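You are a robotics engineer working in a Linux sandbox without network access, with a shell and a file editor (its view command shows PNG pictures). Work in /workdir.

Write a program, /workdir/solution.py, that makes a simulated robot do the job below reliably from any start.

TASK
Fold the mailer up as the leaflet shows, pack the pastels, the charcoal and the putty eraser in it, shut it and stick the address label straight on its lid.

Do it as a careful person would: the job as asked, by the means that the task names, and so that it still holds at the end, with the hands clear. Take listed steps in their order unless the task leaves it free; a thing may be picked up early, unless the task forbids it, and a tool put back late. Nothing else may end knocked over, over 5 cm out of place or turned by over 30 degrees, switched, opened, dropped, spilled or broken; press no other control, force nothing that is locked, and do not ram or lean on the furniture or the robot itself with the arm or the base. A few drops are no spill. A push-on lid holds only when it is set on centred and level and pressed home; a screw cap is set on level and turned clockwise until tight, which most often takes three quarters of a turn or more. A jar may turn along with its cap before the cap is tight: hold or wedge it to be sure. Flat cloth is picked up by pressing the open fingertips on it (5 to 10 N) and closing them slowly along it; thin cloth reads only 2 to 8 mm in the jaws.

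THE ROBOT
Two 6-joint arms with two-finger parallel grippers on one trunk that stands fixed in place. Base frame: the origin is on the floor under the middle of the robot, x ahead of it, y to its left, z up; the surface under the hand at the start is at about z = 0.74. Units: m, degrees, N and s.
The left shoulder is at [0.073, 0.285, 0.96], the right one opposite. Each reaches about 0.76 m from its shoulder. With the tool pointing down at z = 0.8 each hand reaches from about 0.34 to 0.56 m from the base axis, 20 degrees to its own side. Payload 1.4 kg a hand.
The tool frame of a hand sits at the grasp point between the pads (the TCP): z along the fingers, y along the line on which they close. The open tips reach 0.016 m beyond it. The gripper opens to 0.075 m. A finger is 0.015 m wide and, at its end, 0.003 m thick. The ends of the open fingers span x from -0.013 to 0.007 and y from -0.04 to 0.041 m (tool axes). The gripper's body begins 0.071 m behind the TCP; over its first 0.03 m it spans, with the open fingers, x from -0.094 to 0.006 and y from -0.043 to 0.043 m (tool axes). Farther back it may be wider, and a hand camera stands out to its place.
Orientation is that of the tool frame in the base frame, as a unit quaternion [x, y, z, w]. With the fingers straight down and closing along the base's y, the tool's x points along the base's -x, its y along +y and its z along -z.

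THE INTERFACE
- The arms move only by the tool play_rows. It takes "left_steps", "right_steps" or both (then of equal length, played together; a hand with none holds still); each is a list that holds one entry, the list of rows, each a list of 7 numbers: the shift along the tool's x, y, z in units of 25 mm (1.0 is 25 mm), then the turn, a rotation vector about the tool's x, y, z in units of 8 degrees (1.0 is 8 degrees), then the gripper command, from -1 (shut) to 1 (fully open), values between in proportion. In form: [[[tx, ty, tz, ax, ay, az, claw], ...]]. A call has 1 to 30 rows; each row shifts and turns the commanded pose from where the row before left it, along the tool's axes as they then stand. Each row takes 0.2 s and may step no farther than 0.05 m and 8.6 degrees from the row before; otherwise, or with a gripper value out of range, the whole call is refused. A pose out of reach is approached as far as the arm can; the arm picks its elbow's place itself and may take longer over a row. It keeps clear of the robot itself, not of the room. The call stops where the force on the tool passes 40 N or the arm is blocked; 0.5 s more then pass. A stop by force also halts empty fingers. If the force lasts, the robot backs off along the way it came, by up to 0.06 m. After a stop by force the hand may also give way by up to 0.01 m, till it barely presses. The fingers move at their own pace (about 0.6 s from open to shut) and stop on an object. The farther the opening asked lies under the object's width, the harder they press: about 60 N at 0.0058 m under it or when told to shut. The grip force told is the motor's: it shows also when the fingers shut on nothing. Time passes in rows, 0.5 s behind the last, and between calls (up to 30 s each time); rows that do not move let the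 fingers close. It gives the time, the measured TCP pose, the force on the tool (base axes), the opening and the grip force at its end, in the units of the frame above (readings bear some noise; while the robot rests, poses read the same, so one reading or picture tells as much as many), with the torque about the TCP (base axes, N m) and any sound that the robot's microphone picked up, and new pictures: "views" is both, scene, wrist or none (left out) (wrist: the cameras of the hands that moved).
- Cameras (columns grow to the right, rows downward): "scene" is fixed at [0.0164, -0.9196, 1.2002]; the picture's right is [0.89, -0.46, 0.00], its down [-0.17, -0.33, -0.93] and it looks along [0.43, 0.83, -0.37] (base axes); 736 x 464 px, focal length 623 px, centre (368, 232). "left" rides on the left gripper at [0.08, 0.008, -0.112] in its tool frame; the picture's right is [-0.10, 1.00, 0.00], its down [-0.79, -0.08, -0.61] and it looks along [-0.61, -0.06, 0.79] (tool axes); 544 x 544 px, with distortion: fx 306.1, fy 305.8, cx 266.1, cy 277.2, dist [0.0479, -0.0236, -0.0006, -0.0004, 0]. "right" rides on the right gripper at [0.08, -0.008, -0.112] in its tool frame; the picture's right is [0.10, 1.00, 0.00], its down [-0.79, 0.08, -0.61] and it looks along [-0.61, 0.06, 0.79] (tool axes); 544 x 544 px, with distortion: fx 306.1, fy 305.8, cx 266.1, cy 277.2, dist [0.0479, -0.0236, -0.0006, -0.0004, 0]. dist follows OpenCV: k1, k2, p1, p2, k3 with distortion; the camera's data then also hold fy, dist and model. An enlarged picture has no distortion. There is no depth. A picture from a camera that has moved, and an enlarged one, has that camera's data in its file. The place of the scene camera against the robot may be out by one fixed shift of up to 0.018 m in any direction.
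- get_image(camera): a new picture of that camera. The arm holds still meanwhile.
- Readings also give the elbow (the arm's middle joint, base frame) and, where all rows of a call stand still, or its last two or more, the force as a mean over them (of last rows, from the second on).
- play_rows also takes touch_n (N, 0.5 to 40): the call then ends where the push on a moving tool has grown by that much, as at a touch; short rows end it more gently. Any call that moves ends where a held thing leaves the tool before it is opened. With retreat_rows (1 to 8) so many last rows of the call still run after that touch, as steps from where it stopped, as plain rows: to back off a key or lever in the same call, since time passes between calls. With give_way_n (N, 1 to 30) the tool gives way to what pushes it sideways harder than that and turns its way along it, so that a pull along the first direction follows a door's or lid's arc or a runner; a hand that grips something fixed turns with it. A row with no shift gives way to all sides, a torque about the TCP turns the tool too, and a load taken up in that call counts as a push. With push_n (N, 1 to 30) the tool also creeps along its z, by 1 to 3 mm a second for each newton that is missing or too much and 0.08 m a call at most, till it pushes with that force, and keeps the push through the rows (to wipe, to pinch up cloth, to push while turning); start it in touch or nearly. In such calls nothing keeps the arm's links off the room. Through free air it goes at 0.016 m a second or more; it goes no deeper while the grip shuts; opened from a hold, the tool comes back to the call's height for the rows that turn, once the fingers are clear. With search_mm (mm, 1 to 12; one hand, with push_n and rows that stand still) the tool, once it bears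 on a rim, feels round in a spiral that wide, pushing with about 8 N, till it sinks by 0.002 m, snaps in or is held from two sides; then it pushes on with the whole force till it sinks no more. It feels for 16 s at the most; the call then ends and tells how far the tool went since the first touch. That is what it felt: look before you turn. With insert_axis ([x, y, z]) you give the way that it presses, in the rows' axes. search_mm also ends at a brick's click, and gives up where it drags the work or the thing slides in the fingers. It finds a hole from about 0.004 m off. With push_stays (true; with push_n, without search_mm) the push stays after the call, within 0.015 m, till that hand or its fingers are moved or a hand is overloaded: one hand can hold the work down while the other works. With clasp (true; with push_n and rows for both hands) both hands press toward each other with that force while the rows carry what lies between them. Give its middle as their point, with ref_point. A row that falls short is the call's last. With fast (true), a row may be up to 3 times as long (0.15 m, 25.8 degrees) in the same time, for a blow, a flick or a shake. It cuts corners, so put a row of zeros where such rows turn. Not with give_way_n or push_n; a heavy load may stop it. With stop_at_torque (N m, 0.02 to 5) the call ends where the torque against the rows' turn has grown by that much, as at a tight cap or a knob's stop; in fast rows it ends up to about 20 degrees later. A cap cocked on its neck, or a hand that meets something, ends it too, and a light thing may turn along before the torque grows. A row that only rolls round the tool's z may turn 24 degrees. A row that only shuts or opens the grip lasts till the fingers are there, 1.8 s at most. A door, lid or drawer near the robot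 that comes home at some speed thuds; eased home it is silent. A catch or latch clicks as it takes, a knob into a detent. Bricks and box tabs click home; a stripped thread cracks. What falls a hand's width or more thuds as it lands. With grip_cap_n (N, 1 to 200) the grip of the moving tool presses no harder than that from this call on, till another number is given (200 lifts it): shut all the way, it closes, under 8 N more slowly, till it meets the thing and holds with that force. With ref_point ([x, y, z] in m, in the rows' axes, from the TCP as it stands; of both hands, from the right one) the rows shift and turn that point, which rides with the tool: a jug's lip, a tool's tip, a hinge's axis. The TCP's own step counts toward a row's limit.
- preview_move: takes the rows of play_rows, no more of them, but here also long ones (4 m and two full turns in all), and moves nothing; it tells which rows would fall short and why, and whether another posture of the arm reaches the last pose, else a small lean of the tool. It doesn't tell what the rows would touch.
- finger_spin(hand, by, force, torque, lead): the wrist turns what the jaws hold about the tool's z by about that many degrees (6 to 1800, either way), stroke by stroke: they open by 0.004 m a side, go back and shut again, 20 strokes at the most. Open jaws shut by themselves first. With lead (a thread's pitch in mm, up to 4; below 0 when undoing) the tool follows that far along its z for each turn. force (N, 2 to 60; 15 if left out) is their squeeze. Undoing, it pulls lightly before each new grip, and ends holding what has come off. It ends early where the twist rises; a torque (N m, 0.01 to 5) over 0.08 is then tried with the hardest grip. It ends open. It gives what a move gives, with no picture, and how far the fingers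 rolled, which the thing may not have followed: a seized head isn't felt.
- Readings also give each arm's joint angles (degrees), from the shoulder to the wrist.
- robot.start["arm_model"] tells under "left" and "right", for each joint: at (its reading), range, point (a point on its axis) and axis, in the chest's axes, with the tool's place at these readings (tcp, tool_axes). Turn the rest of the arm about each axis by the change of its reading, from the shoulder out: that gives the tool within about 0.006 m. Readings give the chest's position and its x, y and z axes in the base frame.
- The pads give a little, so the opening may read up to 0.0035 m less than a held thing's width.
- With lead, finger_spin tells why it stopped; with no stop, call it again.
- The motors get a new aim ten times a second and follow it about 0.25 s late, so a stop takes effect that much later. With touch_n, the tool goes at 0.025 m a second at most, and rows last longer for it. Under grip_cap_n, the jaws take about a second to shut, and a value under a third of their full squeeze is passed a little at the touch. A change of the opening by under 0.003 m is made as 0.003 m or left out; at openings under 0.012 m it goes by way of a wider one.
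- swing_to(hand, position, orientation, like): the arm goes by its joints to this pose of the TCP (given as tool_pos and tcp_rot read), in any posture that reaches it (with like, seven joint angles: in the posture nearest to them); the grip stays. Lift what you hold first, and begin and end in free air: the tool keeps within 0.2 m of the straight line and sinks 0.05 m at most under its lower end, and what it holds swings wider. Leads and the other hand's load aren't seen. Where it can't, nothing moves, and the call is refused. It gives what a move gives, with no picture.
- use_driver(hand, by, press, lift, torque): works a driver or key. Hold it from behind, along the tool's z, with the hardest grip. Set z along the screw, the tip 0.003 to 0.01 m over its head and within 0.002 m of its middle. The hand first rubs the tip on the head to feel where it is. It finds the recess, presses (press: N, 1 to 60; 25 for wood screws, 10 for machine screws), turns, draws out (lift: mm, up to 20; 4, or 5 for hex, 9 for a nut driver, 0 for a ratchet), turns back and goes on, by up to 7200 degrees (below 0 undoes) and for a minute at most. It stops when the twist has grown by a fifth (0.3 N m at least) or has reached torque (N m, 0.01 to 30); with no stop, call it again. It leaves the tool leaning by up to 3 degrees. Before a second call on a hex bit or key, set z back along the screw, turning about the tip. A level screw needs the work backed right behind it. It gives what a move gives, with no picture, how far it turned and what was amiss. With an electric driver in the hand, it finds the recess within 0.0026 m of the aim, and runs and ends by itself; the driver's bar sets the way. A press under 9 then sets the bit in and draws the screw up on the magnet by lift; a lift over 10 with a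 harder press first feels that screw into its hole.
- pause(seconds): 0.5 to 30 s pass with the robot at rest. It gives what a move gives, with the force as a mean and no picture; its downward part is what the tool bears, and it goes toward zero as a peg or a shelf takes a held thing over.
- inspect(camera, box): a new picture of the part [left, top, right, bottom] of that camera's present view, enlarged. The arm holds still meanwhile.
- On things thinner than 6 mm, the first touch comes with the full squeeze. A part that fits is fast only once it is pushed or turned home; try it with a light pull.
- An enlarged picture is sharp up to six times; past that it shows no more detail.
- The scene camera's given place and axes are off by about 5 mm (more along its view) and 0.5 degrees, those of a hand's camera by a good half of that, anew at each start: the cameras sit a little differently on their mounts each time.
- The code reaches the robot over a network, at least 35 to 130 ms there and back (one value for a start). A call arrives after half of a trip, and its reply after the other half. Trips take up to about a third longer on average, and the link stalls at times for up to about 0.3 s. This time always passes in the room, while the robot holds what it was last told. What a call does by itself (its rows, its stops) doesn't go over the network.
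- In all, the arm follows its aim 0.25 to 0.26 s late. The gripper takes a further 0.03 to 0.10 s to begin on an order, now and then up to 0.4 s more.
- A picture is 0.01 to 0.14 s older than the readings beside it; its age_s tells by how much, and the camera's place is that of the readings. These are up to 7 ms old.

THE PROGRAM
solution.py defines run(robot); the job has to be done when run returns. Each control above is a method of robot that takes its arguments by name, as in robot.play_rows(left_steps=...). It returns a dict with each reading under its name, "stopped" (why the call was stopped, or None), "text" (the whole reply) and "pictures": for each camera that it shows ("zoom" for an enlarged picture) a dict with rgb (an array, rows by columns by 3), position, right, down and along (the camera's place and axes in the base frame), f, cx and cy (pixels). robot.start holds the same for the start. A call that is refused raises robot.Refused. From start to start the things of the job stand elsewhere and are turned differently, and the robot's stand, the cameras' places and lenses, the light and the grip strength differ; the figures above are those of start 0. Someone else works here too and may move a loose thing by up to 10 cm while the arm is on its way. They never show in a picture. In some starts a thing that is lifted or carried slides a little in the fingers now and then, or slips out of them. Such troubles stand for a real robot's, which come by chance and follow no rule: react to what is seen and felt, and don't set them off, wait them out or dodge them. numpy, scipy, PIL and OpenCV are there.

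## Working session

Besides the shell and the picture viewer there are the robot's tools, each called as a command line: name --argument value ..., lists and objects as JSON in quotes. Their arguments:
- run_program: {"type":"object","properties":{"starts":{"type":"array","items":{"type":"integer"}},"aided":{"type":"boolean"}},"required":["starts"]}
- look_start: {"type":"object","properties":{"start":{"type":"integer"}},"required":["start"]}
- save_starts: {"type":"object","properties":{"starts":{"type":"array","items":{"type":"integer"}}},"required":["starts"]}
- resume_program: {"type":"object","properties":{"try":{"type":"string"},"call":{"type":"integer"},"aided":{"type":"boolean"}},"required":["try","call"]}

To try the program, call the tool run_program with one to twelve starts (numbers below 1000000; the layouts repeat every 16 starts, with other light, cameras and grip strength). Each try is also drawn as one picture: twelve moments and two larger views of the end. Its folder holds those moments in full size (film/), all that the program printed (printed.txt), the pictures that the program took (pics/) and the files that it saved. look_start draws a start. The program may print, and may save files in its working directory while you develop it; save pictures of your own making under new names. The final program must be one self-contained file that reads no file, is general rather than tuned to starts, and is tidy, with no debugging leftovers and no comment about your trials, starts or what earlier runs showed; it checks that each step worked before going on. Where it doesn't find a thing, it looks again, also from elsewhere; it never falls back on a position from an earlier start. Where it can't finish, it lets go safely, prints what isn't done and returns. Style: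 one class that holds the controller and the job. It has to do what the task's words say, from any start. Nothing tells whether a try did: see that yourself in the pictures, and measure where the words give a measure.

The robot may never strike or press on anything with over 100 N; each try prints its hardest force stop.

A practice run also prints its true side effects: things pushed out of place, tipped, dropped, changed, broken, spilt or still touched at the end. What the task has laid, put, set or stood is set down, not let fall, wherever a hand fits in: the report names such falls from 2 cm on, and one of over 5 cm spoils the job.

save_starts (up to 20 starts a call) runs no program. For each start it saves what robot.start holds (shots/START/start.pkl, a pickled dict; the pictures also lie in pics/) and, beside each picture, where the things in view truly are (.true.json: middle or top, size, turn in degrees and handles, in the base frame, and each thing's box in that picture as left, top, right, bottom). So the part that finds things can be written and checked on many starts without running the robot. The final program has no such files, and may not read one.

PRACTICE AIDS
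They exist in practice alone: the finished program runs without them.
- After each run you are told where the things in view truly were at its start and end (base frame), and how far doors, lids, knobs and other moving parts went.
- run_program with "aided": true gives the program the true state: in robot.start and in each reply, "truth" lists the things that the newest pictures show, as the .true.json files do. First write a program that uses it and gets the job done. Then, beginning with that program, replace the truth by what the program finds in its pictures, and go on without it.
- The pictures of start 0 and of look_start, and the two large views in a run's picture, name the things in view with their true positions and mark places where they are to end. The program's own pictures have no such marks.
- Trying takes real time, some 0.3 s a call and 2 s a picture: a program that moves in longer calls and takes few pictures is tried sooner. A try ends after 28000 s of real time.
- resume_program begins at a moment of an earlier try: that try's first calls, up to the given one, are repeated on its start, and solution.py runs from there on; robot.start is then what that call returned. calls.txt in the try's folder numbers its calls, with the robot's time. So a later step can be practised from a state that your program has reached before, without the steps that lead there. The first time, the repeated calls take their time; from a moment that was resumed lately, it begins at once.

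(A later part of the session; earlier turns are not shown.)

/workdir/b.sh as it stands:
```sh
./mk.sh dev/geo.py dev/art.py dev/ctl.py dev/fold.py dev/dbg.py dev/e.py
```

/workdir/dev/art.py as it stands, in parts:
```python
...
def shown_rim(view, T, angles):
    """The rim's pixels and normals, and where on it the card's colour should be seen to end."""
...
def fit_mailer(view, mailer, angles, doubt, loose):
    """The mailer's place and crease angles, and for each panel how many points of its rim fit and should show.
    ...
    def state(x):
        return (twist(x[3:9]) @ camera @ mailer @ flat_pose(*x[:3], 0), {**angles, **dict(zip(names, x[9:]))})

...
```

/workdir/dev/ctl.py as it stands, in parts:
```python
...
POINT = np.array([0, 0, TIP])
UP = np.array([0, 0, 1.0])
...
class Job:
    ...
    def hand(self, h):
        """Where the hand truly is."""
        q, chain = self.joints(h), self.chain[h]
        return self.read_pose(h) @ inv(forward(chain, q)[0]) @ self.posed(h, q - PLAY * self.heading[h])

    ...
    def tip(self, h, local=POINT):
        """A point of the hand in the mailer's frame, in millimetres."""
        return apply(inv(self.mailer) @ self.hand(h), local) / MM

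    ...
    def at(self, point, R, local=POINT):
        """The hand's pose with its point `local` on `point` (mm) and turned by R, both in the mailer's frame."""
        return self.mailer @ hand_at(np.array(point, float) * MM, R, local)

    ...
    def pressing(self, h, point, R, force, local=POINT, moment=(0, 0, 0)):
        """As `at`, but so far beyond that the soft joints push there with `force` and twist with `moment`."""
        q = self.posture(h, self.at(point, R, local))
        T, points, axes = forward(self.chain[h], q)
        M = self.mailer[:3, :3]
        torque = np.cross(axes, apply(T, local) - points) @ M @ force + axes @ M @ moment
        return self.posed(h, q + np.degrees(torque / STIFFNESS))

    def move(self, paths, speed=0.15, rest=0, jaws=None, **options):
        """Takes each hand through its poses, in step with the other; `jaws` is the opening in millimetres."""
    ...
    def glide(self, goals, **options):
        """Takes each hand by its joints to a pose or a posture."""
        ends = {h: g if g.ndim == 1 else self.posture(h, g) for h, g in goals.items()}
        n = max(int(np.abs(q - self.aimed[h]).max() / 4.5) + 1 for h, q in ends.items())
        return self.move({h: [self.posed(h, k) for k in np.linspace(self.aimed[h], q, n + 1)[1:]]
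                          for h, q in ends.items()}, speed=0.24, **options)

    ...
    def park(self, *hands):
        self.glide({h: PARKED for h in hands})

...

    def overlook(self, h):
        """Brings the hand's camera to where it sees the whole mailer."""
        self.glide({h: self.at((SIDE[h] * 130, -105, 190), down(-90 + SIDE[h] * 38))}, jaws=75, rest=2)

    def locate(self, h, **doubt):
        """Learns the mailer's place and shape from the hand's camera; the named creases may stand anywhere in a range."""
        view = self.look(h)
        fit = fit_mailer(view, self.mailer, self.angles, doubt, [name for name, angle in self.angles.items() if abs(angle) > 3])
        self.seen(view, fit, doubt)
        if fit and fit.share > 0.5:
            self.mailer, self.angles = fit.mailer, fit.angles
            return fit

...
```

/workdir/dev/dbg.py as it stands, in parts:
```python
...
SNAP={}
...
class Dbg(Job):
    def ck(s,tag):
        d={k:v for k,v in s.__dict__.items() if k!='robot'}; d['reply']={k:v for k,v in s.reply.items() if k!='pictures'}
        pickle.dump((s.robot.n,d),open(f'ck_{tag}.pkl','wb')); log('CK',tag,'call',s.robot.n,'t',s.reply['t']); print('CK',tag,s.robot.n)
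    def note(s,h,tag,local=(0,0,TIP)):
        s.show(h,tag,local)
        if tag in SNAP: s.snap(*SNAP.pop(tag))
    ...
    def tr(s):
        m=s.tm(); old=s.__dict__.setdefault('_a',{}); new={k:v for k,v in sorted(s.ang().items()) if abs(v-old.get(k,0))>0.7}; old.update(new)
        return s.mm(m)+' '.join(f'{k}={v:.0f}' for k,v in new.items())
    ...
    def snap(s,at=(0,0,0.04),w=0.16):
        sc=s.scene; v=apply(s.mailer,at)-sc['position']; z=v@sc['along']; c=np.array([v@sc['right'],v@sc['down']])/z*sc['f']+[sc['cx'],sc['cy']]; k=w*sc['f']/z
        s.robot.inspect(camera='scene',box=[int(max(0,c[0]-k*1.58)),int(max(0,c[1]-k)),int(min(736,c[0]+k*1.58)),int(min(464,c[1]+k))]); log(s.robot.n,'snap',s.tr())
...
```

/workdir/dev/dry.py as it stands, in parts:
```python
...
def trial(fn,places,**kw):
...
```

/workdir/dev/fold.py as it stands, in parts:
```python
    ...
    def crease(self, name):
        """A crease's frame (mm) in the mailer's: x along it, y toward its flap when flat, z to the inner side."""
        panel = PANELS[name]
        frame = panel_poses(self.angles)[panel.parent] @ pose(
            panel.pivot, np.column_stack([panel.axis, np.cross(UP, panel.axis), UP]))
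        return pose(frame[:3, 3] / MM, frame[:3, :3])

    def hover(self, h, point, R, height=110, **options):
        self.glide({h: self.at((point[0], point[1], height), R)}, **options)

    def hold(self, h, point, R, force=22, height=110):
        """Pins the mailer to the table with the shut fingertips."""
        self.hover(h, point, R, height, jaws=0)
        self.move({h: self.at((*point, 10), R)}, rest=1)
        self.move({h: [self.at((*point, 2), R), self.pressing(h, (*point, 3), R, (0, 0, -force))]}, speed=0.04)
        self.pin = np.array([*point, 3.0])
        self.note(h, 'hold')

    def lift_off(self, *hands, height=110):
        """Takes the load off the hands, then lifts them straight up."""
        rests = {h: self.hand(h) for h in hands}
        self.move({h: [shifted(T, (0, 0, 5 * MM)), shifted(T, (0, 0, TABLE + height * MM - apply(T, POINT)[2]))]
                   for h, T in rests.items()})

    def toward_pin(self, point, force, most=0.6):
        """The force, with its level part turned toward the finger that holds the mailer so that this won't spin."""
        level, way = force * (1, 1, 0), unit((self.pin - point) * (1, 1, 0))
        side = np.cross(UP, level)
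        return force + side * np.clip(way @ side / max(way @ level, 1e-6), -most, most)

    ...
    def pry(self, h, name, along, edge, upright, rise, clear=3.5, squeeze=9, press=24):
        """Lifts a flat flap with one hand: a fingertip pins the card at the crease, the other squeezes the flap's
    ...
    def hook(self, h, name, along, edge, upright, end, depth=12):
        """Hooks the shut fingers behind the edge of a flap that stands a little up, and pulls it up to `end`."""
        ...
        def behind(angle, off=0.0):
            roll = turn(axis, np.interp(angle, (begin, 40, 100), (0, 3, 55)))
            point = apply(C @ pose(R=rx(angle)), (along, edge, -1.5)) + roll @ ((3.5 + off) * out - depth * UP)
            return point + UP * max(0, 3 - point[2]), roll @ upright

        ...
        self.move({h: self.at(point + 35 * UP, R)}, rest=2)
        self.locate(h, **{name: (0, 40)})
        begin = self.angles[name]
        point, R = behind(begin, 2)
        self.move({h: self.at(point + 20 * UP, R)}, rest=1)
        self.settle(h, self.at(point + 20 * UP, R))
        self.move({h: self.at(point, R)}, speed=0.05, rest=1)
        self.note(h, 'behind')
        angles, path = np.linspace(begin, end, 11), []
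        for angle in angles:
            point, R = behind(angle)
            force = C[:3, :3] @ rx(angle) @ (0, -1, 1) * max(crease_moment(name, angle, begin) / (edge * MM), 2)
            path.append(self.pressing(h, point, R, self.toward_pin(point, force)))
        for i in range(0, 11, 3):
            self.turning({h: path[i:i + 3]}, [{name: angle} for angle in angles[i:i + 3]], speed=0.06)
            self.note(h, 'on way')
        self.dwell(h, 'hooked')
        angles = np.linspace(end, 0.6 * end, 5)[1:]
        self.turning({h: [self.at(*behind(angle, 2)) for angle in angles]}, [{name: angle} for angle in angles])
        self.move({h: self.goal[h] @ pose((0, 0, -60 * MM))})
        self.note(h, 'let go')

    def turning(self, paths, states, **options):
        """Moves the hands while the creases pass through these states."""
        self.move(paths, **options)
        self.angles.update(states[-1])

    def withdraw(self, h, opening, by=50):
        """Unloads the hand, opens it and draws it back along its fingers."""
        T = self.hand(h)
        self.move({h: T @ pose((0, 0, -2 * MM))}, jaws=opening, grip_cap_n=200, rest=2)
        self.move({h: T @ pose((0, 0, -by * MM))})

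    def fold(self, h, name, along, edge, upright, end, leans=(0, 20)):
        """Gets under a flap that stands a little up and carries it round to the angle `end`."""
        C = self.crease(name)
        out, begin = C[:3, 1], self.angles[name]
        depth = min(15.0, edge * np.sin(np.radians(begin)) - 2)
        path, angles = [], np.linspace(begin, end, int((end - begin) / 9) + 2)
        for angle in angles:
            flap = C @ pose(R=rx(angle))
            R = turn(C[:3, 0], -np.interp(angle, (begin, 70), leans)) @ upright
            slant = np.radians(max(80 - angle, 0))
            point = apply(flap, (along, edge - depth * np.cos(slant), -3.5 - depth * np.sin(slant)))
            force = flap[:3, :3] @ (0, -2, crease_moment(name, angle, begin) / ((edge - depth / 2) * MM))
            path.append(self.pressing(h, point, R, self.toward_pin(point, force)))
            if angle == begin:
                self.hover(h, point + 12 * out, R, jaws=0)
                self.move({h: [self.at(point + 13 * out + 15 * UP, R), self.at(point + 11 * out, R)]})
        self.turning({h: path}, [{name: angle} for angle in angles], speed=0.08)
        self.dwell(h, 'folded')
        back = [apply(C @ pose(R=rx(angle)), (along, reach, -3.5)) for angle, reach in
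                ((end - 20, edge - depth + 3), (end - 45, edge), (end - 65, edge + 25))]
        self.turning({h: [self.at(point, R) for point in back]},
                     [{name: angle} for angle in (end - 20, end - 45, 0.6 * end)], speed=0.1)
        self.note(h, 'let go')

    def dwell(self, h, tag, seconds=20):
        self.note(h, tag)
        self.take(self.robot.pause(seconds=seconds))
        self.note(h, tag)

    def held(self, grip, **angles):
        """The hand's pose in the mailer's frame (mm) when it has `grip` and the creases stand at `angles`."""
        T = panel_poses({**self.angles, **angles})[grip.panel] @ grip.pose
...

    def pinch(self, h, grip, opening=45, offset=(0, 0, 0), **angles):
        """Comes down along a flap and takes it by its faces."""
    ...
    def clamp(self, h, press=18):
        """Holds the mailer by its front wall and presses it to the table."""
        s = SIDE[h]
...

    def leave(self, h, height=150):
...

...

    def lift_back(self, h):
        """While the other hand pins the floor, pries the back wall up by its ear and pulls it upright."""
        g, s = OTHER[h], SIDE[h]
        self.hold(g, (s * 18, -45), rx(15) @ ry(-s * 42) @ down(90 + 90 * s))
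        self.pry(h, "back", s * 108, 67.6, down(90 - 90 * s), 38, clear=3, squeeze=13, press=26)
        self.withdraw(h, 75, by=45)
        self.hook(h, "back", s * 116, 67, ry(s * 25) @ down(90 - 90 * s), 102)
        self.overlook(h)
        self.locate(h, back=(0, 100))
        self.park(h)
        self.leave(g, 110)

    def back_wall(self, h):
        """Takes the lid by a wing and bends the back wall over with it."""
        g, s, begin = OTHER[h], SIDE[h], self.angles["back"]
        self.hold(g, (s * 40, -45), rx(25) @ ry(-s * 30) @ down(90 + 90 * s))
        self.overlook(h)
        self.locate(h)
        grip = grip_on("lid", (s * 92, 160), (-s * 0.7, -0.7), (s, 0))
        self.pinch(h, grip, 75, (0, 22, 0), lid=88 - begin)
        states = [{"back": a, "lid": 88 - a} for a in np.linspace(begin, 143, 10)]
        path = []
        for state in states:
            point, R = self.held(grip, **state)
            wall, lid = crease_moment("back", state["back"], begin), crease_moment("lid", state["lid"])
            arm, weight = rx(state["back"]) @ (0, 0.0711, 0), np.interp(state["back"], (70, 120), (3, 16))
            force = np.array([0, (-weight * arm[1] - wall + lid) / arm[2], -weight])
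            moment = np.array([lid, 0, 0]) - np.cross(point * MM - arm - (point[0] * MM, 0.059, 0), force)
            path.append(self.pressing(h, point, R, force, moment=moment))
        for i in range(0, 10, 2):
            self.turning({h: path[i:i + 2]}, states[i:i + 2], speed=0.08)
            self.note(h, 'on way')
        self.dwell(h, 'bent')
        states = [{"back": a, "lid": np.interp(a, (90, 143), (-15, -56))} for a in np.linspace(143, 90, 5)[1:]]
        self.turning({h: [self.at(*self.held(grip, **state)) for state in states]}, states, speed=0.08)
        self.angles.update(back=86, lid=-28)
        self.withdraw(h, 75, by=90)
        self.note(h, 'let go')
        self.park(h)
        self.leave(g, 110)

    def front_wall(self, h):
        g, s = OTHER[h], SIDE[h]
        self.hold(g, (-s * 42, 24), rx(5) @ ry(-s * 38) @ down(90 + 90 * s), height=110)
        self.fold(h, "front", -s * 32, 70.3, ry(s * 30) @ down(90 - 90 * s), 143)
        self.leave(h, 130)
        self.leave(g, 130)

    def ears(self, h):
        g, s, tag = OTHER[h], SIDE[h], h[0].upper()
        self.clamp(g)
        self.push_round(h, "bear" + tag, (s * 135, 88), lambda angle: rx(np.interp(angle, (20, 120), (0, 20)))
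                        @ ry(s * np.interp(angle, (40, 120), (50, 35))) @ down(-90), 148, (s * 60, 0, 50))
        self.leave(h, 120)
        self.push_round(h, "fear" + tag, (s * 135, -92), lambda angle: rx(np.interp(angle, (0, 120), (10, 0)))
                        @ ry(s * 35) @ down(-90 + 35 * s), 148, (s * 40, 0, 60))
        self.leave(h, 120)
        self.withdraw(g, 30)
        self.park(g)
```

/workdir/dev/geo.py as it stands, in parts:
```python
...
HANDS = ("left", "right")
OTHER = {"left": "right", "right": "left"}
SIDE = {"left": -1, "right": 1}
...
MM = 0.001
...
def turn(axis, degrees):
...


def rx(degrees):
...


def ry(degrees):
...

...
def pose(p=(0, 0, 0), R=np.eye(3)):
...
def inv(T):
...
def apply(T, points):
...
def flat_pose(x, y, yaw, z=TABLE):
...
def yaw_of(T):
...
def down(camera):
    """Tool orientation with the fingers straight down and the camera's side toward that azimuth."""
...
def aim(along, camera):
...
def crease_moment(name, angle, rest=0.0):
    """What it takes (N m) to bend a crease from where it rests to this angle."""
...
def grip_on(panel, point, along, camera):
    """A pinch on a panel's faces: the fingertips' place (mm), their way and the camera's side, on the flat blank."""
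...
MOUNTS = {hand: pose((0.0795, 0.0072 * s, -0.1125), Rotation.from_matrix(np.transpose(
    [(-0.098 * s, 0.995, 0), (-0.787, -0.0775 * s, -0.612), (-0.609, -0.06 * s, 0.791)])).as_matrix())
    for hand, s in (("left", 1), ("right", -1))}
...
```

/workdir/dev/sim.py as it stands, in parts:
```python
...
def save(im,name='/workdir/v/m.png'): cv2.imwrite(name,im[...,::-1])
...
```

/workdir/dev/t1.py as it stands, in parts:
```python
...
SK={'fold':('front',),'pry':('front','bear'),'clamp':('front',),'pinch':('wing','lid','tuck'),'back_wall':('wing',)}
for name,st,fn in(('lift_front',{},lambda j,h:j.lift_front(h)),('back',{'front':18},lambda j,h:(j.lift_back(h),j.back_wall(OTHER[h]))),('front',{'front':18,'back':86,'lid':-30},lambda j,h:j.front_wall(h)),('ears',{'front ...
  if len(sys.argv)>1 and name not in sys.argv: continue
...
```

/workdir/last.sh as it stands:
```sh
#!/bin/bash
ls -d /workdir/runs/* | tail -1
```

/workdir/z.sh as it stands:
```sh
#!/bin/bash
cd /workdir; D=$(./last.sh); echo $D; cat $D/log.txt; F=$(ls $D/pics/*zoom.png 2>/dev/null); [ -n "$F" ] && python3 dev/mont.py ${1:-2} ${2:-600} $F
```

resume_program --try "033_start13" --call 60 --aided true

```text
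start 13: the program ran to its end; ended at 298 s after 67 calls; force stops 0; side effects: none; picture: runs/036_start13/film.png
truly, at the start (base frame, m): mailer middle [0.376, 0.023, 0.741], turned -99.0 degrees; pastels middle [0.502, -0.299, 0.757], turned -73.0 degrees; mailer inside top [0.38, 0.023, 0.743], turned -99.0 degrees; charcoal middle [0.429, -0.317, 0.756], turned -79.0 degrees; putty eraser middle [0.369, -0.342, 0.756], turned -68.0 degrees; label middle [0.398, 0.38, 0.815], turned -90.0 degrees; mailer front wall middle [0.283, 0.038, 0.741], turned to 0.0 degrees (shut 90.0, open 0.0); mailer right inner wall middle [0.343, -0.185, 0.741], turned to 0.0 degrees (shut 90.0, open 0.0); mailer right wall top middle [0.349, -0.147, 0.741], turned to 0.0 degrees (shut 90.0, open 0.0); mailer left front ear middle [0.303, 0.158, 0.741], turned to -0.0 degrees (shut 90.0, open 0.0); mailer right outer wall middle [0.355, -0.109, 0.741], turned to -0.0 degrees (shut 90.0, open 0.0); mailer right front ear middle [0.265, -0.082, 0.741], turned to -0.0 degrees (shut 90.0, open 0.0); picking board middle [0.439, -0.315, 0.744], turned -76.0 degrees; mailer left outer wall middle [0.397, 0.156, 0.741], turned to -0.0 degrees (shut 90.0, open 0.0); mailer right back ear middle [0.449, -0.111, 0.741], turned to 0.0 degrees (shut 90.0, open 0.0); mailer left wall top middle [0.403, 0.194, 0.741], turned to 0.0 degrees (shut 90.0, open 0.0)
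truly, at the end (base frame, m): mailer middle [0.373, 0.039, 0.741], turned -92.0 degrees; pastels middle [0.502, -0.299, 0.757], turned -73.0 degrees; mailer inside top [0.377, 0.039, 0.743], turned -92.0 degrees; charcoal middle [0.429, -0.317, 0.756], turned -79.0 degrees; putty eraser middle [0.369, -0.342, 0.756], turned -68.0 degrees; label middle [0.398, 0.38, 0.815], turned -90.0 degrees; label feeder middle [0.424, 0.38, 0.777], turned -90.0 degrees; mailer left inner wall middle [0.381, 0.25, 0.742], turned to -0.0 degrees (shut 90.0, open 0.0); picking board middle [0.439, -0.315, 0.744], turned -76.0 degrees; mailer left wall top middle [0.38, 0.212, 0.742], turned to 0.1 degrees (shut 90.0, open 0.0); mailer left front ear middle [0.286, 0.164, 0.752], turned to 0.0 degrees (shut 90.0, open 0.0); mailer right inner wall middle [0.364, -0.172, 0.742], turned to -0.0 degrees (shut 90.0, open 0.0); mailer left outer wall middle [0.378, 0.173, 0.742], turned to 0.0 degrees (shut 90.0, open 0.0); mailer right wall top middle [0.365, -0.134, 0.742], turned to 0.1 degrees (shut 90.0, open 0.0); mailer left back ear middle [0.463, 0.157, 0.763], turned to 1.0 degrees (shut 90.0, open 0.0); folded orange t-shirt middle [0.422, 0.585, 0.771], turned -89.0 degrees
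truly, parts that move: mailer front wall turns from 90 (shut) to 0 (open) degrees: 0 at the start, 0 to 17.9 on the way, 17.9 at the end; mailer right inner wall turns from 90 (shut) to 0 (open) degrees: 0 at the start, 0 to 0 on the way, -0 at the end; mailer right wall top turns from 90 (shut) to 0 (open) degrees: 0 at the start, 0 to 0.1 on the way, 0.1 at the end; mailer left front ear turns from 90 (shut) to 0 (open) degrees: -0 at the start, -0 to -0 on the way, 0 at the end; mailer right outer wall turns from 90 (shut) to 0 (open) degrees: -0 at the start, -0 to -0 on the way, 0 at the end; mailer right front ear turns from 90 (shut) to 0 (open) degrees: -0 at the start, -0 to -0 on the way, 0 at the end; mailer left outer wall turns from 90 (shut) to 0 (open) degrees: -0 at the start, -0 to -0 on the way, 0 at the end; mailer right back ear turns from 90 (shut) to 0 (open) degrees: 0 at the start, 0 to 0 on the way, 0 at the end
CK lifted 102
CK back 126
```

```bash
cd /workdir && ./z.sh 3 420
```

```text
/workdir/runs/036_start13
62 SEE l 0.90/297 mv 0.3,0.2,0.5 err 1,3,-0 front=18
65 SEE r 0.84/297 mv 0.5,0.1,-0.1 err 1,3,-0 front=17
69 hold r p -13.5,-46.7,-3.4 d 45,-28,-33 F 6,-4,26 g0 M(0.367,0.044,0.741,-93.0,t0) front=18
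72 SEE l 0.87/109 mv -4.8,4.7,-0.2 err 0,5,-0 
75 over l p -107.6,129.6,6.7 d 5,0,-2 F -2,-5,2 g75 
76 down l p -107.5,128.7,-4.5 d 16,-0,-18 F -1,-5,25 g74 
77 pinned l p -107.4,62.6,-1.8 d 15,-2,-16 F 1,1,24 g63 M(0.368,0.044,0.741,-93.0,t0) 
78 pried l p -109.4,57.3,-2.6 d 4,-37,-24 F -2,-1,26 g63 back=37 bearL=-3
78 held l p -109.1,83.6,14.7 d 3,-34,-28 F -2,-1,26 g63 
79 held l p -109.1,83.9,15.2 d 3,-35,-29 F -1,-1,26 g63 
84 SEE l 0.76/213 mv 0.7,0.1,-0.3 err 1,4,-1 back=10
89 behind l p -117.5,129.3,6.6 d 2,1,-4 F -0,-0,2 g0 back=12 bearL=-1 lid=-2
90 on way l p -115.4,121.5,19.2 d 8,-16,1 F -3,9,-1 g0 back=22 bearL=3
91 on way l p -114.9,102.7,45.4 d 11,-28,-8 F -4,8,0 g0 back=49 bearL=8
92 on way l p -114.5,74.8,60.2 d 10,-36,-28 F -6,6,7 g0 back=78 bearL=9
93 on way l p -114.6,55.1,62.4 d 5,-36,-42 F -6,1,13 g0 back=97 lid=-1
93 hooked l p -114.6,55.1,62.4 d 5,-36,-42 F -6,1,13 g0 
94 snap bearL=9
95 hooked l p -114.3,54.9,62.9 d 5,-36,-42 F -5,-0,13 g0 back=98
97 let go l p -141.8,87.3,102.7 d 0,-5,-2 F 0,3,-0 g0 back=46 bearL=1
99 SEE l 1.00/197 mv -1.4,-3.1,-0.0 err -0,1,-1 back=45
CK lifted call 102 t 231.8
105 hold l p 34.3,-44.9,0.4 d -27,-36,-28 F -3,-3,24 g0 M(0.373,0.038,0.741,-92.0,t0) 
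107 SEE r 0.99/176 mv 7.9,5.9,1.0 err 2,2,-1 
109 astride r p 90.2,131.1,82.5 d 2,2,-1 F 2,-6,1 g75 back=35 wingR=-1
110 pinched r p 93.1,109.7,76.9 d -1,1,4 F 1,1,-2 g0 back=37
111 on way r p 97.7,103.2,82.6 d -2,-4,3 F -1,5,-2 g0 
112 on way r p 101.6,56.6,88.8 d -3,-3,3 F -1,4,-1 g0 
113 on way r p 108.9,6.1,83.1 d -1,0,1 F -1,5,-2 g0 
114 on way r p 117.7,-16.4,67.4 d -1,6,1 F -1,4,-3 g0 
115 on way r p 121.3,-31.4,50.1 d -4,3,1 F -1,2,-1 g0 
115 bent r p 121.3,-31.4,50.1 d -4,3,1 F -1,2,-1 g0 
116 snap 
117 bent r p 120.6,-29.5,50.2 d -3,1,1 F -0,1,-1 g0 
120 let go r p 155.4,88.5,159.1 d 0,-4,4 F -0,1,-2 g75 
125 SEE l 0.85/305 mv -2.8,-0.7,-0.2 err 0,1,-1 back=38 lid=-56
CK back call 126 t 298.0
127 snap M(0.373,0.039,0.741,-92.0,t0) 
```

View /workdir/v/m.png

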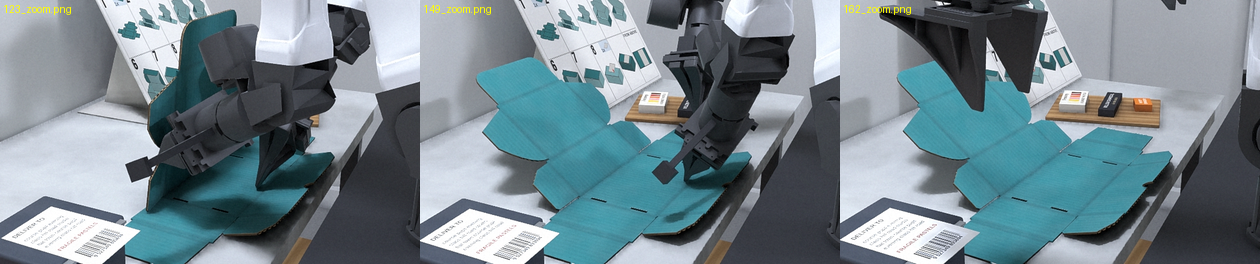

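```bash
cd /workdir && python3 - <<'E'
import pickle
for n in (99,107,125):
    d=pickle.load(open(f'runs/036_start13/view_{n:03d}.pkl','rb')); print(n,{k:v for k,v in d['true'].items() if abs(v)>1})
E
```

```text
99 {'front': 17.9, 'back': 46.3}
107 {'front': 17.9, 'back': 46.0}
125 {'front': 17.9, 'back': 37.6}
```

```bash
cd /workdir && python3 - <<'E'
s=open('dev/fold.py').read()
old=s[s.index("        angles, path = np.linspace(begin, end, 11), []"):s.index("    def turning")]
new='''        angles, path = np.linspace(begin, end, 11), []
        for angle in angles:
            point, R = behind(angle)
            pull = max(crease_moment(name, angle, begin) / (edge * MM), 2)
            force = C[:3, :3] @ rx(angle) @ (0, -pull * np.interp(angle, (70, 100), (1, 2)), pull)
            path.append(self.pressing(h, point, R, self.toward_pin(point, force, np.interp(angle, (70, 100), (0.6, 0)))))
        self.turning({h: path}, [{name: angle} for angle in angles], speed=0.06)
        self.note(h, 'hooked')

'''
s=s.replace(old,new)
old=s[s.index("    def lift_back"):s.index("    def front_wall")]
new='''    def back_wall(self, h):
        """One hand pulls the wall upright by its ear; the other then takes the lid by a wing and bends the wall over."""
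        g, s = OTHER[h], SIDE[h]
        self.hold(g, (s * 18, -45), rx(15) @ ry(-s * 42) @ down(90 + 90 * s))
        self.pry(h, "back", s * 108, 67.6, down(90 - 90 * s), 38, clear=3, squeeze=13, press=26)
        self.withdraw(h, 75, by=45)
        self.hook(h, "back", s * 116, 67, ry(s * 25) @ down(90 - 90 * s), 108)
        self.lift_off(g, height=110)
        self.overlook(g)
        self.locate(g, back=(0, 125))
        self.note(h, 'alone')
        grip, begin = grip_on("lid", (-s * 92, 160), (s * 0.7, -0.7), (-s, 0)), self.angles["back"]
        self.pinch(g, grip, 75)

        def bent(state):
            point, R = self.held(grip, **state)
            wall, lid = crease_moment("back", state["back"]), crease_moment("lid", state["lid"])
            arm, weight = rx(state["back"]) @ (0, 0.0711, 0), 18
            force = np.array([0, (-weight * arm[1] - wall + lid) / arm[2], -weight])
            moment = np.array([lid, 0, 0]) - np.cross(point * MM - arm - (point[0] * MM, 0.059, 0), force)
            return self.pressing(g, point, R, force, moment=moment)

        self.move({g: bent({"back": begin, "lid": 0}), h: self.hand(h) @ pose((0, 0, -3 * MM))}, speed=0.05)
        self.move({h: self.goal[h] @ pose((0, 0, -40 * MM))})
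        self.leave(h, 170)
        self.note(g, 'has it')
        states = [{"back": a, "lid": b} for a, b in np.linspace((begin, 0), (143, -56), 7)[1:]]
        self.turning({g: [bent(state) for state in states]}, states, speed=0.06)
        self.dwell(g, 'bent')
        states = [{"back": a, "lid": b} for a, b in np.linspace((143, -56), (86, -25), 5)[1:]]
        self.turning({g: [self.at(*self.held(grip, **state)) for state in states]}, states, speed=0.08)
        self.withdraw(g, 75, by=90)
        self.note(g, 'let go')
        self.park(g)

'''
s=s.replace(old,new)
open('dev/fold.py','w').write(s)
s=open('dev/t1.py').read()
s=s.replace("(j.lift_back(h),j.back_wall(OTHER[h]))","j.back_wall(h)")
open('dev/t1.py','w').write(s)
E
python3 dev/t1.py back
```

```text
== back left
(0.37, 0.02)
   hands 9 withdraw:345<back_wall<f 
   hands 13 hook:318<back_wall<f 
   card -2 hook:333<back_wall<f l bearL
   card -31 overlook:166<back_wall<f r tuck
   margin -99 withdraw:345<back_wall<f r[  8  80   1 119  42 -80]
   margin -99 park:139<back_wall<f r[  4  74   1 122  54 -61]
(0.37, 0.13)
   hands 9 withdraw:345<back_wall<f 
   hands 12 hook:318<back_wall<f 
   card -2 hook:333<back_wall<f l bearL
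   card -32 overlook:166<back_wall<f r tuck
   margin 4 back_wall:461<f l[  0  11 171 -58  65 -90]
   margin 4 lift_off:244<leave<back_wall<f l[  0   8 171 -55  65 -90]
   margin -99 withdraw:345<back_wall<f r[ 25  76  16  88  38 -54]
   margin -4 park:139<back_wall<f r[ 18  64  30  92  42 -59]
== back right
(0.37, -0.04)
   hands 10 withdraw:345<back_wall<f 
   hands 14 hook:318<back_wall<f 
   card -2 hook:333<back_wall<f r bearR
   card -31 overlook:166<back_wall<f l tuck
   margin -99 withdraw:345<back_wall<f l[ 10  80   1 117  41 -77]
   margin -99 park:139<back_wall<f l[  5  74   1 121  54 -59]
```

```bash
cd /workdir && python3 - <<'E'
s=open('dev/fold.py').read()
s=s.replace('''        self.note(h, 'hooked')
''','''        self.note(h, 'hooked')
        return np.linalg.norm(apply(self.goal[h], POINT) - apply(self.hand(h), POINT)) > 20 * MM
''')
s=s.replace('''        self.overlook(g)
        self.locate(g, back=(0, 125))
''','''        self.glide({g: self.at((-s * 170, -20, 160), rx(15) @ ry(-s * 42) @ down(90 + 90 * s))})
        self.angles["back"] = 102
''').replace("(86, -25), 5","(88, -4), 5").replace('''        self.withdraw(g, 75, by=90)
''','''        self.withdraw(g, 75, by=85)
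        self.angles.update(back=86, lid=-20)
''')
open('dev/fold.py','w').write(s)
E
python3 dev/t1.py back
cat > dev/e.py <<'E'
def exp(robot):
    j=begin(robot,('033_start13','front')); j.robot.truth=robot.start['truth']
    SNAP['pinched']=SNAP['bent']=((0,0.03,0.08),0.2)
    j.back_wall('left'); j.overlook('left'); j.locate('left',back=(0,110),lid=(-60,30)); j.park('left'); j.ck('back')
    if j.angles['back']<60: return
    j.front_wall('left'); j.overlook('right'); j.locate('right',front=(0,110)); j.park('right'); j.ck('walls')
    j.snap((0,0.03,0.08),0.2)
E
./b.sh
```

```text
== back left
(0.37, 0.02)
   hands 9 withdraw:346<back_wall<f 
   hands 13 hook:318<back_wall<f 
   card -2 hook:333<back_wall<f l bearL
   card -8 back_wall:447<f r tuck
   card -8 back_wall:461<f l bearL
(0.37, 0.13)
   hands 9 withdraw:346<back_wall<f 
   hands 12 hook:318<back_wall<f 
   card -2 hook:333<back_wall<f l bearL
   card -10 back_wall:447<f r tuck
   card -8 back_wall:461<f l bearL
   margin 4 back_wall:462<f l[  0  11 171 -58  65 -90]
   margin 4 lift_off:244<leave<back_wall<f l[  0   8 171 -55  65 -90]
== back right
(0.37, -0.04)
   hands 10 withdraw:346<back_wall<f 
   hands 14 hook:318<back_wall<f 
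   card -2 hook:333<back_wall<f r bearR
   card -8 back_wall:447<f l tuck
   card -8 back_wall:461<f r bearR
built
```

```bash
cd /workdir && sed -i 's/self.at((-s \* 170, -20, 160)/self.at((-s * 195, -35, 140)/' dev/fold.py && python3 dev/t1.py back | grep -v hands && ./b.sh
```

```text
== back left
(0.37, 0.02)
   card -2 hook:333<back_wall<f l bearL
   card -5 back_wall:447<f r tuck
   card -8 back_wall:461<f l bearL
(0.37, 0.13)
   card -2 hook:333<back_wall<f l bearL
   card -6 back_wall:447<f r tuck
   card -8 back_wall:461<f l bearL
   margin 4 back_wall:462<f l[  0  11 171 -58  65 -90]
   margin 4 lift_off:244<leave<back_wall<f l[  0   8 171 -55  65 -90]
== back right
(0.37, -0.04)
   card -2 hook:333<back_wall<f r bearR
   card -5 back_wall:447<f l tuck
   card -8 back_wall:461<f r bearR
built
```

resume_program --try "033_start13" --call 60 --aided true

```text
start 13: the program ran to its end; ended at 237 s after 42 calls; force stops 0; side effects: none; picture: runs/037_start13/film.png
truly, at the start (base frame, m): mailer middle [0.376, 0.023, 0.741], turned -99.0 degrees; pastels middle [0.502, -0.299, 0.757], turned -73.0 degrees; mailer inside top [0.38, 0.023, 0.743], turned -99.0 degrees; charcoal middle [0.429, -0.317, 0.756], turned -79.0 degrees; putty eraser middle [0.369, -0.342, 0.756], turned -68.0 degrees; label middle [0.398, 0.38, 0.815], turned -90.0 degrees; mailer front wall middle [0.283, 0.038, 0.741], turned to 0.0 degrees (shut 90.0, open 0.0); mailer right inner wall middle [0.343, -0.185, 0.741], turned to 0.0 degrees (shut 90.0, open 0.0); mailer right wall top middle [0.349, -0.147, 0.741], turned to 0.0 degrees (shut 90.0, open 0.0); mailer left front ear middle [0.303, 0.158, 0.741], turned to -0.0 degrees (shut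 90.0, open 0.0); mailer right outer wall middle [0.355, -0.109, 0.741], turned to -0.0 degrees (shut 90.0, open 0.0); mailer right front ear middle [0.265, -0.082, 0.741], turned to -0.0 degrees (shut 90.0, open 0.0); picking board middle [0.439, -0.315, 0.744], turned -76.0 degrees; mailer left outer wall middle [0.397, 0.156, 0.741], turned to -0.0 degrees (shut 90.0, open 0.0); mailer right back ear middle [0.449, -0.111, 0.741], turned to 0.0 degrees (shut 90.0, open 0.0); mailer left wall top middle [0.403, 0.194, 0.741], turned to 0.0 degrees (shut 90.0, open 0.0)
truly, at the end (base frame, m): mailer middle [0.396, 0.043, 0.741], turned -98.0 degrees; pastels middle [0.502, -0.299, 0.757], turned -73.0 degrees; mailer inside top [0.4, 0.042, 0.743], turned -98.0 degrees; charcoal middle [0.429, -0.317, 0.756], turned -79.0 degrees; putty eraser middle [0.369, -0.342, 0.756], turned -68.0 degrees; label middle [0.398, 0.38, 0.815], turned -90.0 degrees; label feeder middle [0.424, 0.38, 0.777], turned -90.0 degrees; picking board middle [0.439, -0.315, 0.744], turned -76.0 degrees; mailer left inner wall middle [0.426, 0.252, 0.742], turned to -0.0 degrees (shut 90.0, open 0.0); mailer left front ear middle [0.323, 0.176, 0.752], turned to 0.0 degrees (shut 90.0, open 0.0); mailer left wall top middle [0.421, 0.214, 0.742], turned to 1.0 degrees (shut 90.0, open 0.0); mailer right inner wall middle [0.366, -0.166, 0.742], turned to -0.0 degrees (shut 90.0, open 0.0); mailer left outer wall middle [0.415, 0.175, 0.742], turned to 0.0 degrees (shut 90.0, open 0.0); mailer left lid wing middle [0.516, 0.14, 0.857], turned to -0.7 degrees (shut 90.0, open 0.0); mailer right wall top middle [0.372, -0.128, 0.742], turned to 0.1 degrees (shut 90.0, open 0.0); mailer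 left back ear middle [0.483, 0.152, 0.774], turned to -14.0 degrees (shut 90.0, open 0.0)
truly, parts that move: mailer front wall turns from 90 (shut) to 0 (open) degrees: 0 at the start, 0 to 18 on the way, 18 at the end; mailer right inner wall turns from 90 (shut) to 0 (open) degrees: 0 at the start, 0 to 0 on the way, -0 at the end; mailer right wall top turns from 90 (shut) to 0 (open) degrees: 0 at the start, 0 to 0.1 on the way, 0.1 at the end; mailer left front ear turns from 90 (shut) to 0 (open) degrees: -0 at the start, -0 to -0 on the way, 0 at the end; mailer right outer wall turns from 90 (shut) to 0 (open) degrees: -0 at the start, -0 to 0.5 on the way, 0.1 at the end; mailer right front ear turns from 90 (shut) to 0 (open) degrees: -0 at the start, -0 to -0 on the way, 0 at the end; mailer left outer wall turns from 90 (shut) to 0 (open) degrees: -0 at the start, -1.8 to -0 on the way, 0 at the end; mailer right back ear turns from 90 (shut) to 0 (open) degrees: 0 at the start, -28.9 to 0 on the way, -14 at the end
CK back 102
```

```bash
cd /workdir && ./z.sh 3 420
```

```text
/workdir/runs/037_start13
63 hold r p -12.0,-44.7,-2.0 d 43,-30,-34 F 5,-2,25 g0 M(0.366,0.042,0.741,-93.0,t0) front=18
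66 SEE l 0.90/115 mv -2.4,3.6,0.2 err -0,5,-0 
69 over l p -108.2,129.2,6.3 d 4,2,-2 F -1,0,2 g75 M(0.366,0.043,0.741,-93.0,t0) 
70 down l p -107.5,128.0,-4.1 d 15,1,-18 F -2,-7,25 g74 
71 pinned l p -107.5,64.9,-1.2 d 14,-3,-17 F 0,0,24 g63 M(0.367,0.042,0.741,-93.0,t0) 
72 pried l p -110.0,59.3,-2.1 d 4,-36,-25 F -1,-2,26 g62 back=37 bearL=-3
72 held l p -109.7,85.5,15.1 d 3,-34,-29 F -1,-2,26 g62 
73 held l p -109.7,86.0,14.9 d 3,-35,-29 F -1,-3,27 g62 M(0.367,0.043,0.741,-93.0,t0) 
78 SEE l 0.73/212 mv 0.8,0.9,-0.6 err 2,5,-1 back=10
81 behind l p -117.1,129.4,5.2 d 1,1,-2 F 1,-0,2 g0 back=11 bearL=-1 lid=-2
82 hooked l p -117.9,47.7,57.7 d -13,-52,-60 F -0,3,15 g0 back=102 bearL=9 lid=-1
84 alone l p -117.8,47.6,58.1 d -13,-52,-60 F -1,1,16 g0 M(0.367,0.043,0.742,-93.0,t0) 
86 astride r p 94.2,34.5,99.3 d -2,4,1 F 3,-3,0 g75 bearL=8
87 pinched r p 93.5,37.7,100.8 d -1,0,-1 F -0,1,3 g2 back=103
88 snap 
92 has it r p 98.9,11.1,83.1 d 23,-18,-18 F -2,-0,9 g2 M(0.374,0.041,0.742,-97.0,t0) back=131 lid=-35 wingR=-4
93 bent r p 98.3,1.4,69.9 d 23,-18,-21 F 3,-2,23 g2 M(0.373,0.04,0.742,-97.0,t0) back=141 bearR=-6 lid=-54 wingR=-2
94 snap 
95 bent r p 97.0,-0.9,66.8 d 24,-16,-18 F -1,0,13 g2 back=148 bearR=-29 lid=-62
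98 let go r p 153.5,76.5,157.3 d -1,-5,4 F -0,0,-2 g75 M(0.396,0.043,0.741,-98.0,t0) back=84 bearR=-14 lid=-30 wingR=0
101 SEE l 0.72/280 mv -2.8,25.9,-4.8 err 1,2,-1 bearL=0(-14) back=6(82) lid=-21(-30)
CK back call 102 t 237.4
```

View /workdir/v/m.png

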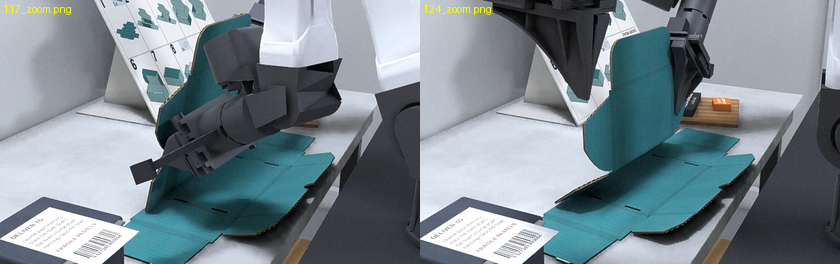

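```bash
cd /workdir && cat > dev/vt.py <<'E'
"offline: python3 dev/vt.py [-d] runs/036*/view_*.pkl ; refits saved views"
exec(open('/workdir/dev/sim.py').read())
import sys,time
def load(f):
    d=pickle.load(open(f,'rb')); v=SimpleNamespace(**{k:(x.astype('f4') if k in('colour','chroma','teal','grey') else x) for k,x in d['view'].items()}); return d,v
def overlay(v,T,ang,size=544):
    im=np.clip(v.colour*1.2,0,255).astype('u1').copy(); im[v.valid==0]=im[v.valid==0]//2+(60,0,0)
    px,n,sh=shown_rim(v,T,ang)
    for p,s in zip(px,sh):
        if np.abs(p).max()<2000: cv2.circle(im,(int(p[0]*4),int(p[1]*4)),4 if s else 2,(255,255,0) if s else (255,0,255),-1,cv2.LINE_AA,2)
    return cv2.resize(im,(size,size),interpolation=cv2.INTER_AREA)
if __name__=='__main__':
    ims=[]
    for f in [a for a in sys.argv[1:] if a[0]!='-']:
        d,v=load(f); t=time.time(); fit=fit_mailer(v,d['mailer'],d['angles'],d['doubt'],[n for n,a in d['angles'].items() if abs(a)>3])
        if not fit: print(f,'none'); ims.append(overlay(v,inv(v.T)@d['mailer'],d['angles'])); continue
        m=d['tm']; e=inv(flat_pose(m['centre'][0],m['centre'][1],m['yaw']))@fit.mailer if m else np.eye(4); tr=d['true']
        print(f[5:8],f[-7:-4],'%.2f/%d miss %.2f'%(fit.share,sum(fit.shown.values()),getattr(fit,'miss',0)),np.round([*e[:2,3]*1000,yaw_of(e)]),' '.join(f"{k}={a:.0f}"+(f"({tr[k]:.0f})" if k in tr and abs(tr[k]-a)>2 else '')+(f"[{fit.good[k]}/{fit.shown[k]}]" if k in d['doubt'] else '') for k,a in fit.angles.items() if k in d['doubt'] or abs(tr.get(k,a)-a)>3),'%.1fs'%(time.time()-t))
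        ims.append(overlay(v,fit.T,fit.angles,544 if len(sys.argv)<5 else 400))
    if '-d' in sys.argv: save(np.hstack(ims))
E
python3 dev/vt.py -d runs/037*/view_101.pkl runs/036*/view_125.pkl
```

```text
037 101 0.72/280 miss 0.00 [ 1.  2. -1.] bearL=0(-14) back=6(82)[0/1] lid=-21(-30)[0/9] 0.7s
036 125 0.85/305 miss 0.00 [ 0.  1. -1.] back=38[0/0] lid=-56[1/11] 0.6s
```

View /workdir/v/m.png

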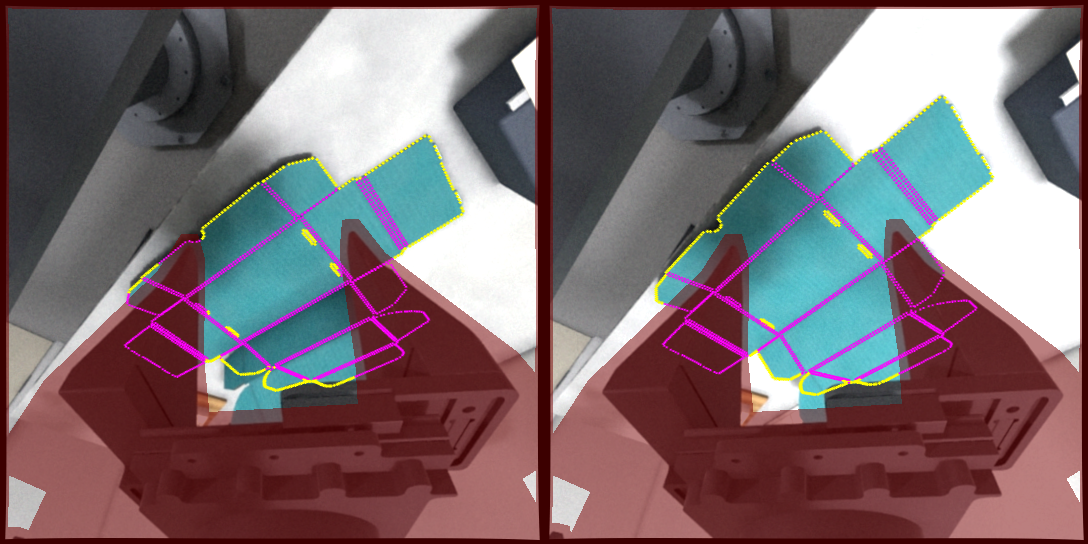

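```bash
cd /workdir && python3 - <<'E'
s=open('dev/ctl.py').read()
old=s[s.index("    def overlook"):s.index("    def locate")]
new='''    def facing(self, eye, target):
        """The hand's pose that shows `target` from `eye` (mm) in the part of the picture that the fingers leave free."""
        R = aim(np.subtract(target, eye), -UP) @ ry(15)
        return self.at(eye, R, MOUNTS["left"][:3, 3] * (1, 0, 1))

    def overlook(self, h):
        """Brings the hand's camera to where it sees the whole mailer."""
        self.glide({h: self.facing((SIDE[h] * 110, -140, 330), (0, 20, 45))}, jaws=75, rest=2)

'''
s=s.replace(old,new)
open('dev/ctl.py','w').write(s)
E
cat > dev/t2.py <<'E'
exec(open('/workdir/dev/dry.py').read())
ang={'front':86,'back':86,'lid':-20}
for h in HANDS:
    def f(j): j.angles.update(ang); j.overlook(h); print(h,np.round(j.aimed[h]),np.round(j.tip(h))); j.park(h)
    j=trial(f,[(0.37,-0.04),(0.37,0.13),(0.42,0.13)],lim=dict(margin=8,hands=30,body=20,card=20))
E
python3 dev/t2.py
```

```text
(0.37, -0.04)
left [49. 19. 78. 62. 95. 13.] [-43. -43. 235.]
(0.37, 0.13)
left [ 25.  -4. 104.  59.  87.  -9.] [-43. -43. 235.]
(0.42, 0.13)
left [ 21.   6.  94.  59.  86. -13.] [-43. -43. 235.]
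(0.37, -0.04)
right [39.  6. 94. 59. 92.  5.] [ 43. -43. 235.]
(0.37, 0.13)
right [56. 39. 48. 73. 97. 21.] [ 43. -43. 235.]
(0.42, 0.13)
right [51. 56. 17. 87. 95. 16.] [ 43. -43. 235.]
   margin 1 overlook:171<f r[51 56 17 87 95 16]
   margin 2 park:139<f r[48 53 21 86 95 15]
```

```bash
cd /workdir && python3 - <<'E'
s=open('dev/ctl.py').read()
s=s.replace("(SIDE[h] * 110, -140, 330)","(SIDE[h] * 120, -150, 315)")
open('dev/ctl.py','w').write(s)
s=open('dev/fold.py').read()
old=s[s.index("        C = self.crease(name)\n        out, begin = C[:3, 1], self.angles[name]"):s.index("        self.turning({h: path}, [{name: angle} for angle in angles], speed=0.08)\n        self.dwell(h, 'folded')")]
new='''        C = self.crease(name)
        out = C[:3, 1]
        self.hover(h, apply(C, (along, edge + 10, 0)), turn(C[:3, 0], -leans[0]) @ upright, jaws=0, rest=2)
        self.locate(h, **{name: (0, 60)})
        begin = self.angles[name]
        depth = min(15.0, edge * np.sin(np.radians(begin)) - 2)
        path, angles = [], np.linspace(begin, end, int((end - begin) / 9) + 2)
        for angle in angles:
            flap = C @ pose(R=rx(angle))
            R = turn(C[:3, 0], -np.interp(angle, (begin, 70), leans)) @ upright
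            slant = np.radians(max(80 - angle, 0))
            point = apply(flap, (along, edge - depth * np.cos(slant), -3.5 - depth * np.sin(slant)))
            force = flap[:3, :3] @ (0, -2, crease_moment(name, angle, begin) / ((edge - depth / 2) * MM))
            path.append(self.pressing(h, point, R, self.toward_pin(point, force)))
            if angle == begin:
                self.move({h: [self.at(point + 13 * out + 15 * UP, R), self.at(point + 11 * out, R)]})
'''
s=s.replace(old,new).replace("down(90 - 90 * s), 143)","down(90 - 90 * s), 146)")
s=s.replace('''        self.clamp(g)
        self.push''','''        self.clamp(g)
        self.glide({h: self.facing((s * 260, -110, 270), (s * 90, 0, 35))}, jaws=0, rest=2)
        self.locate(h, **{"bear" + tag: (-40, 110), "fear" + tag: (-40, 110)})
        self.push''')
s=s.replace('''        self.leave(h, 120)
        self.withdraw(g, 30)''','''        self.lift_off(h, height=120)
        self.glide({h: self.facing((s * 260, -110, 270), (s * 90, 0, 35))}, jaws=0, rest=2)
        self.locate(h, **{"bear" + tag: (-40, 110), "fear" + tag: (-40, 110)})
        self.park(h)
        self.withdraw(g, 30)''')
open('dev/fold.py','w').write(s)
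E
sed -i "s/'back':86,'lid':-30/'back':84,'lid':-30/g" dev/t1.py; python3 dev/t1.py front ears
cat > dev/e.py <<'E'
def exp(robot):
    j=begin(robot,('037_start13','back')); j.robot.truth=robot.start['truth']
    j.angles.update(back=86,lid=-20)
    j.overlook('left'); j.locate('left',back=(0,110),lid=(-60,30),bearL=(-40,20),bearR=(-40,20)); j.park('left')
    j.front_wall('left'); j.overlook('right'); j.locate('right',front=(0,110),fearL=(-40,20),fearR=(-40,20)); j.park('right'); j.ck('walls')
    if j.angles['front']<60: return
    SNAP['bent']=((0,0.03,0.08),0.2)
    j.ears('left'); j.overlook('left'); j.locate('left'); j.park('left'); j.ck('earsL')
    j.snap((0,0.03,0.08),0.2)
E
./b.sh
```

```text
== front left
(0.37, 0.02)
(0.37, 0.13)
== front right
(0.37, -0.04)
== ears left
(0.37, 0.02)
(0.37, 0.13)
== ears right
(0.37, -0.04)
built
```

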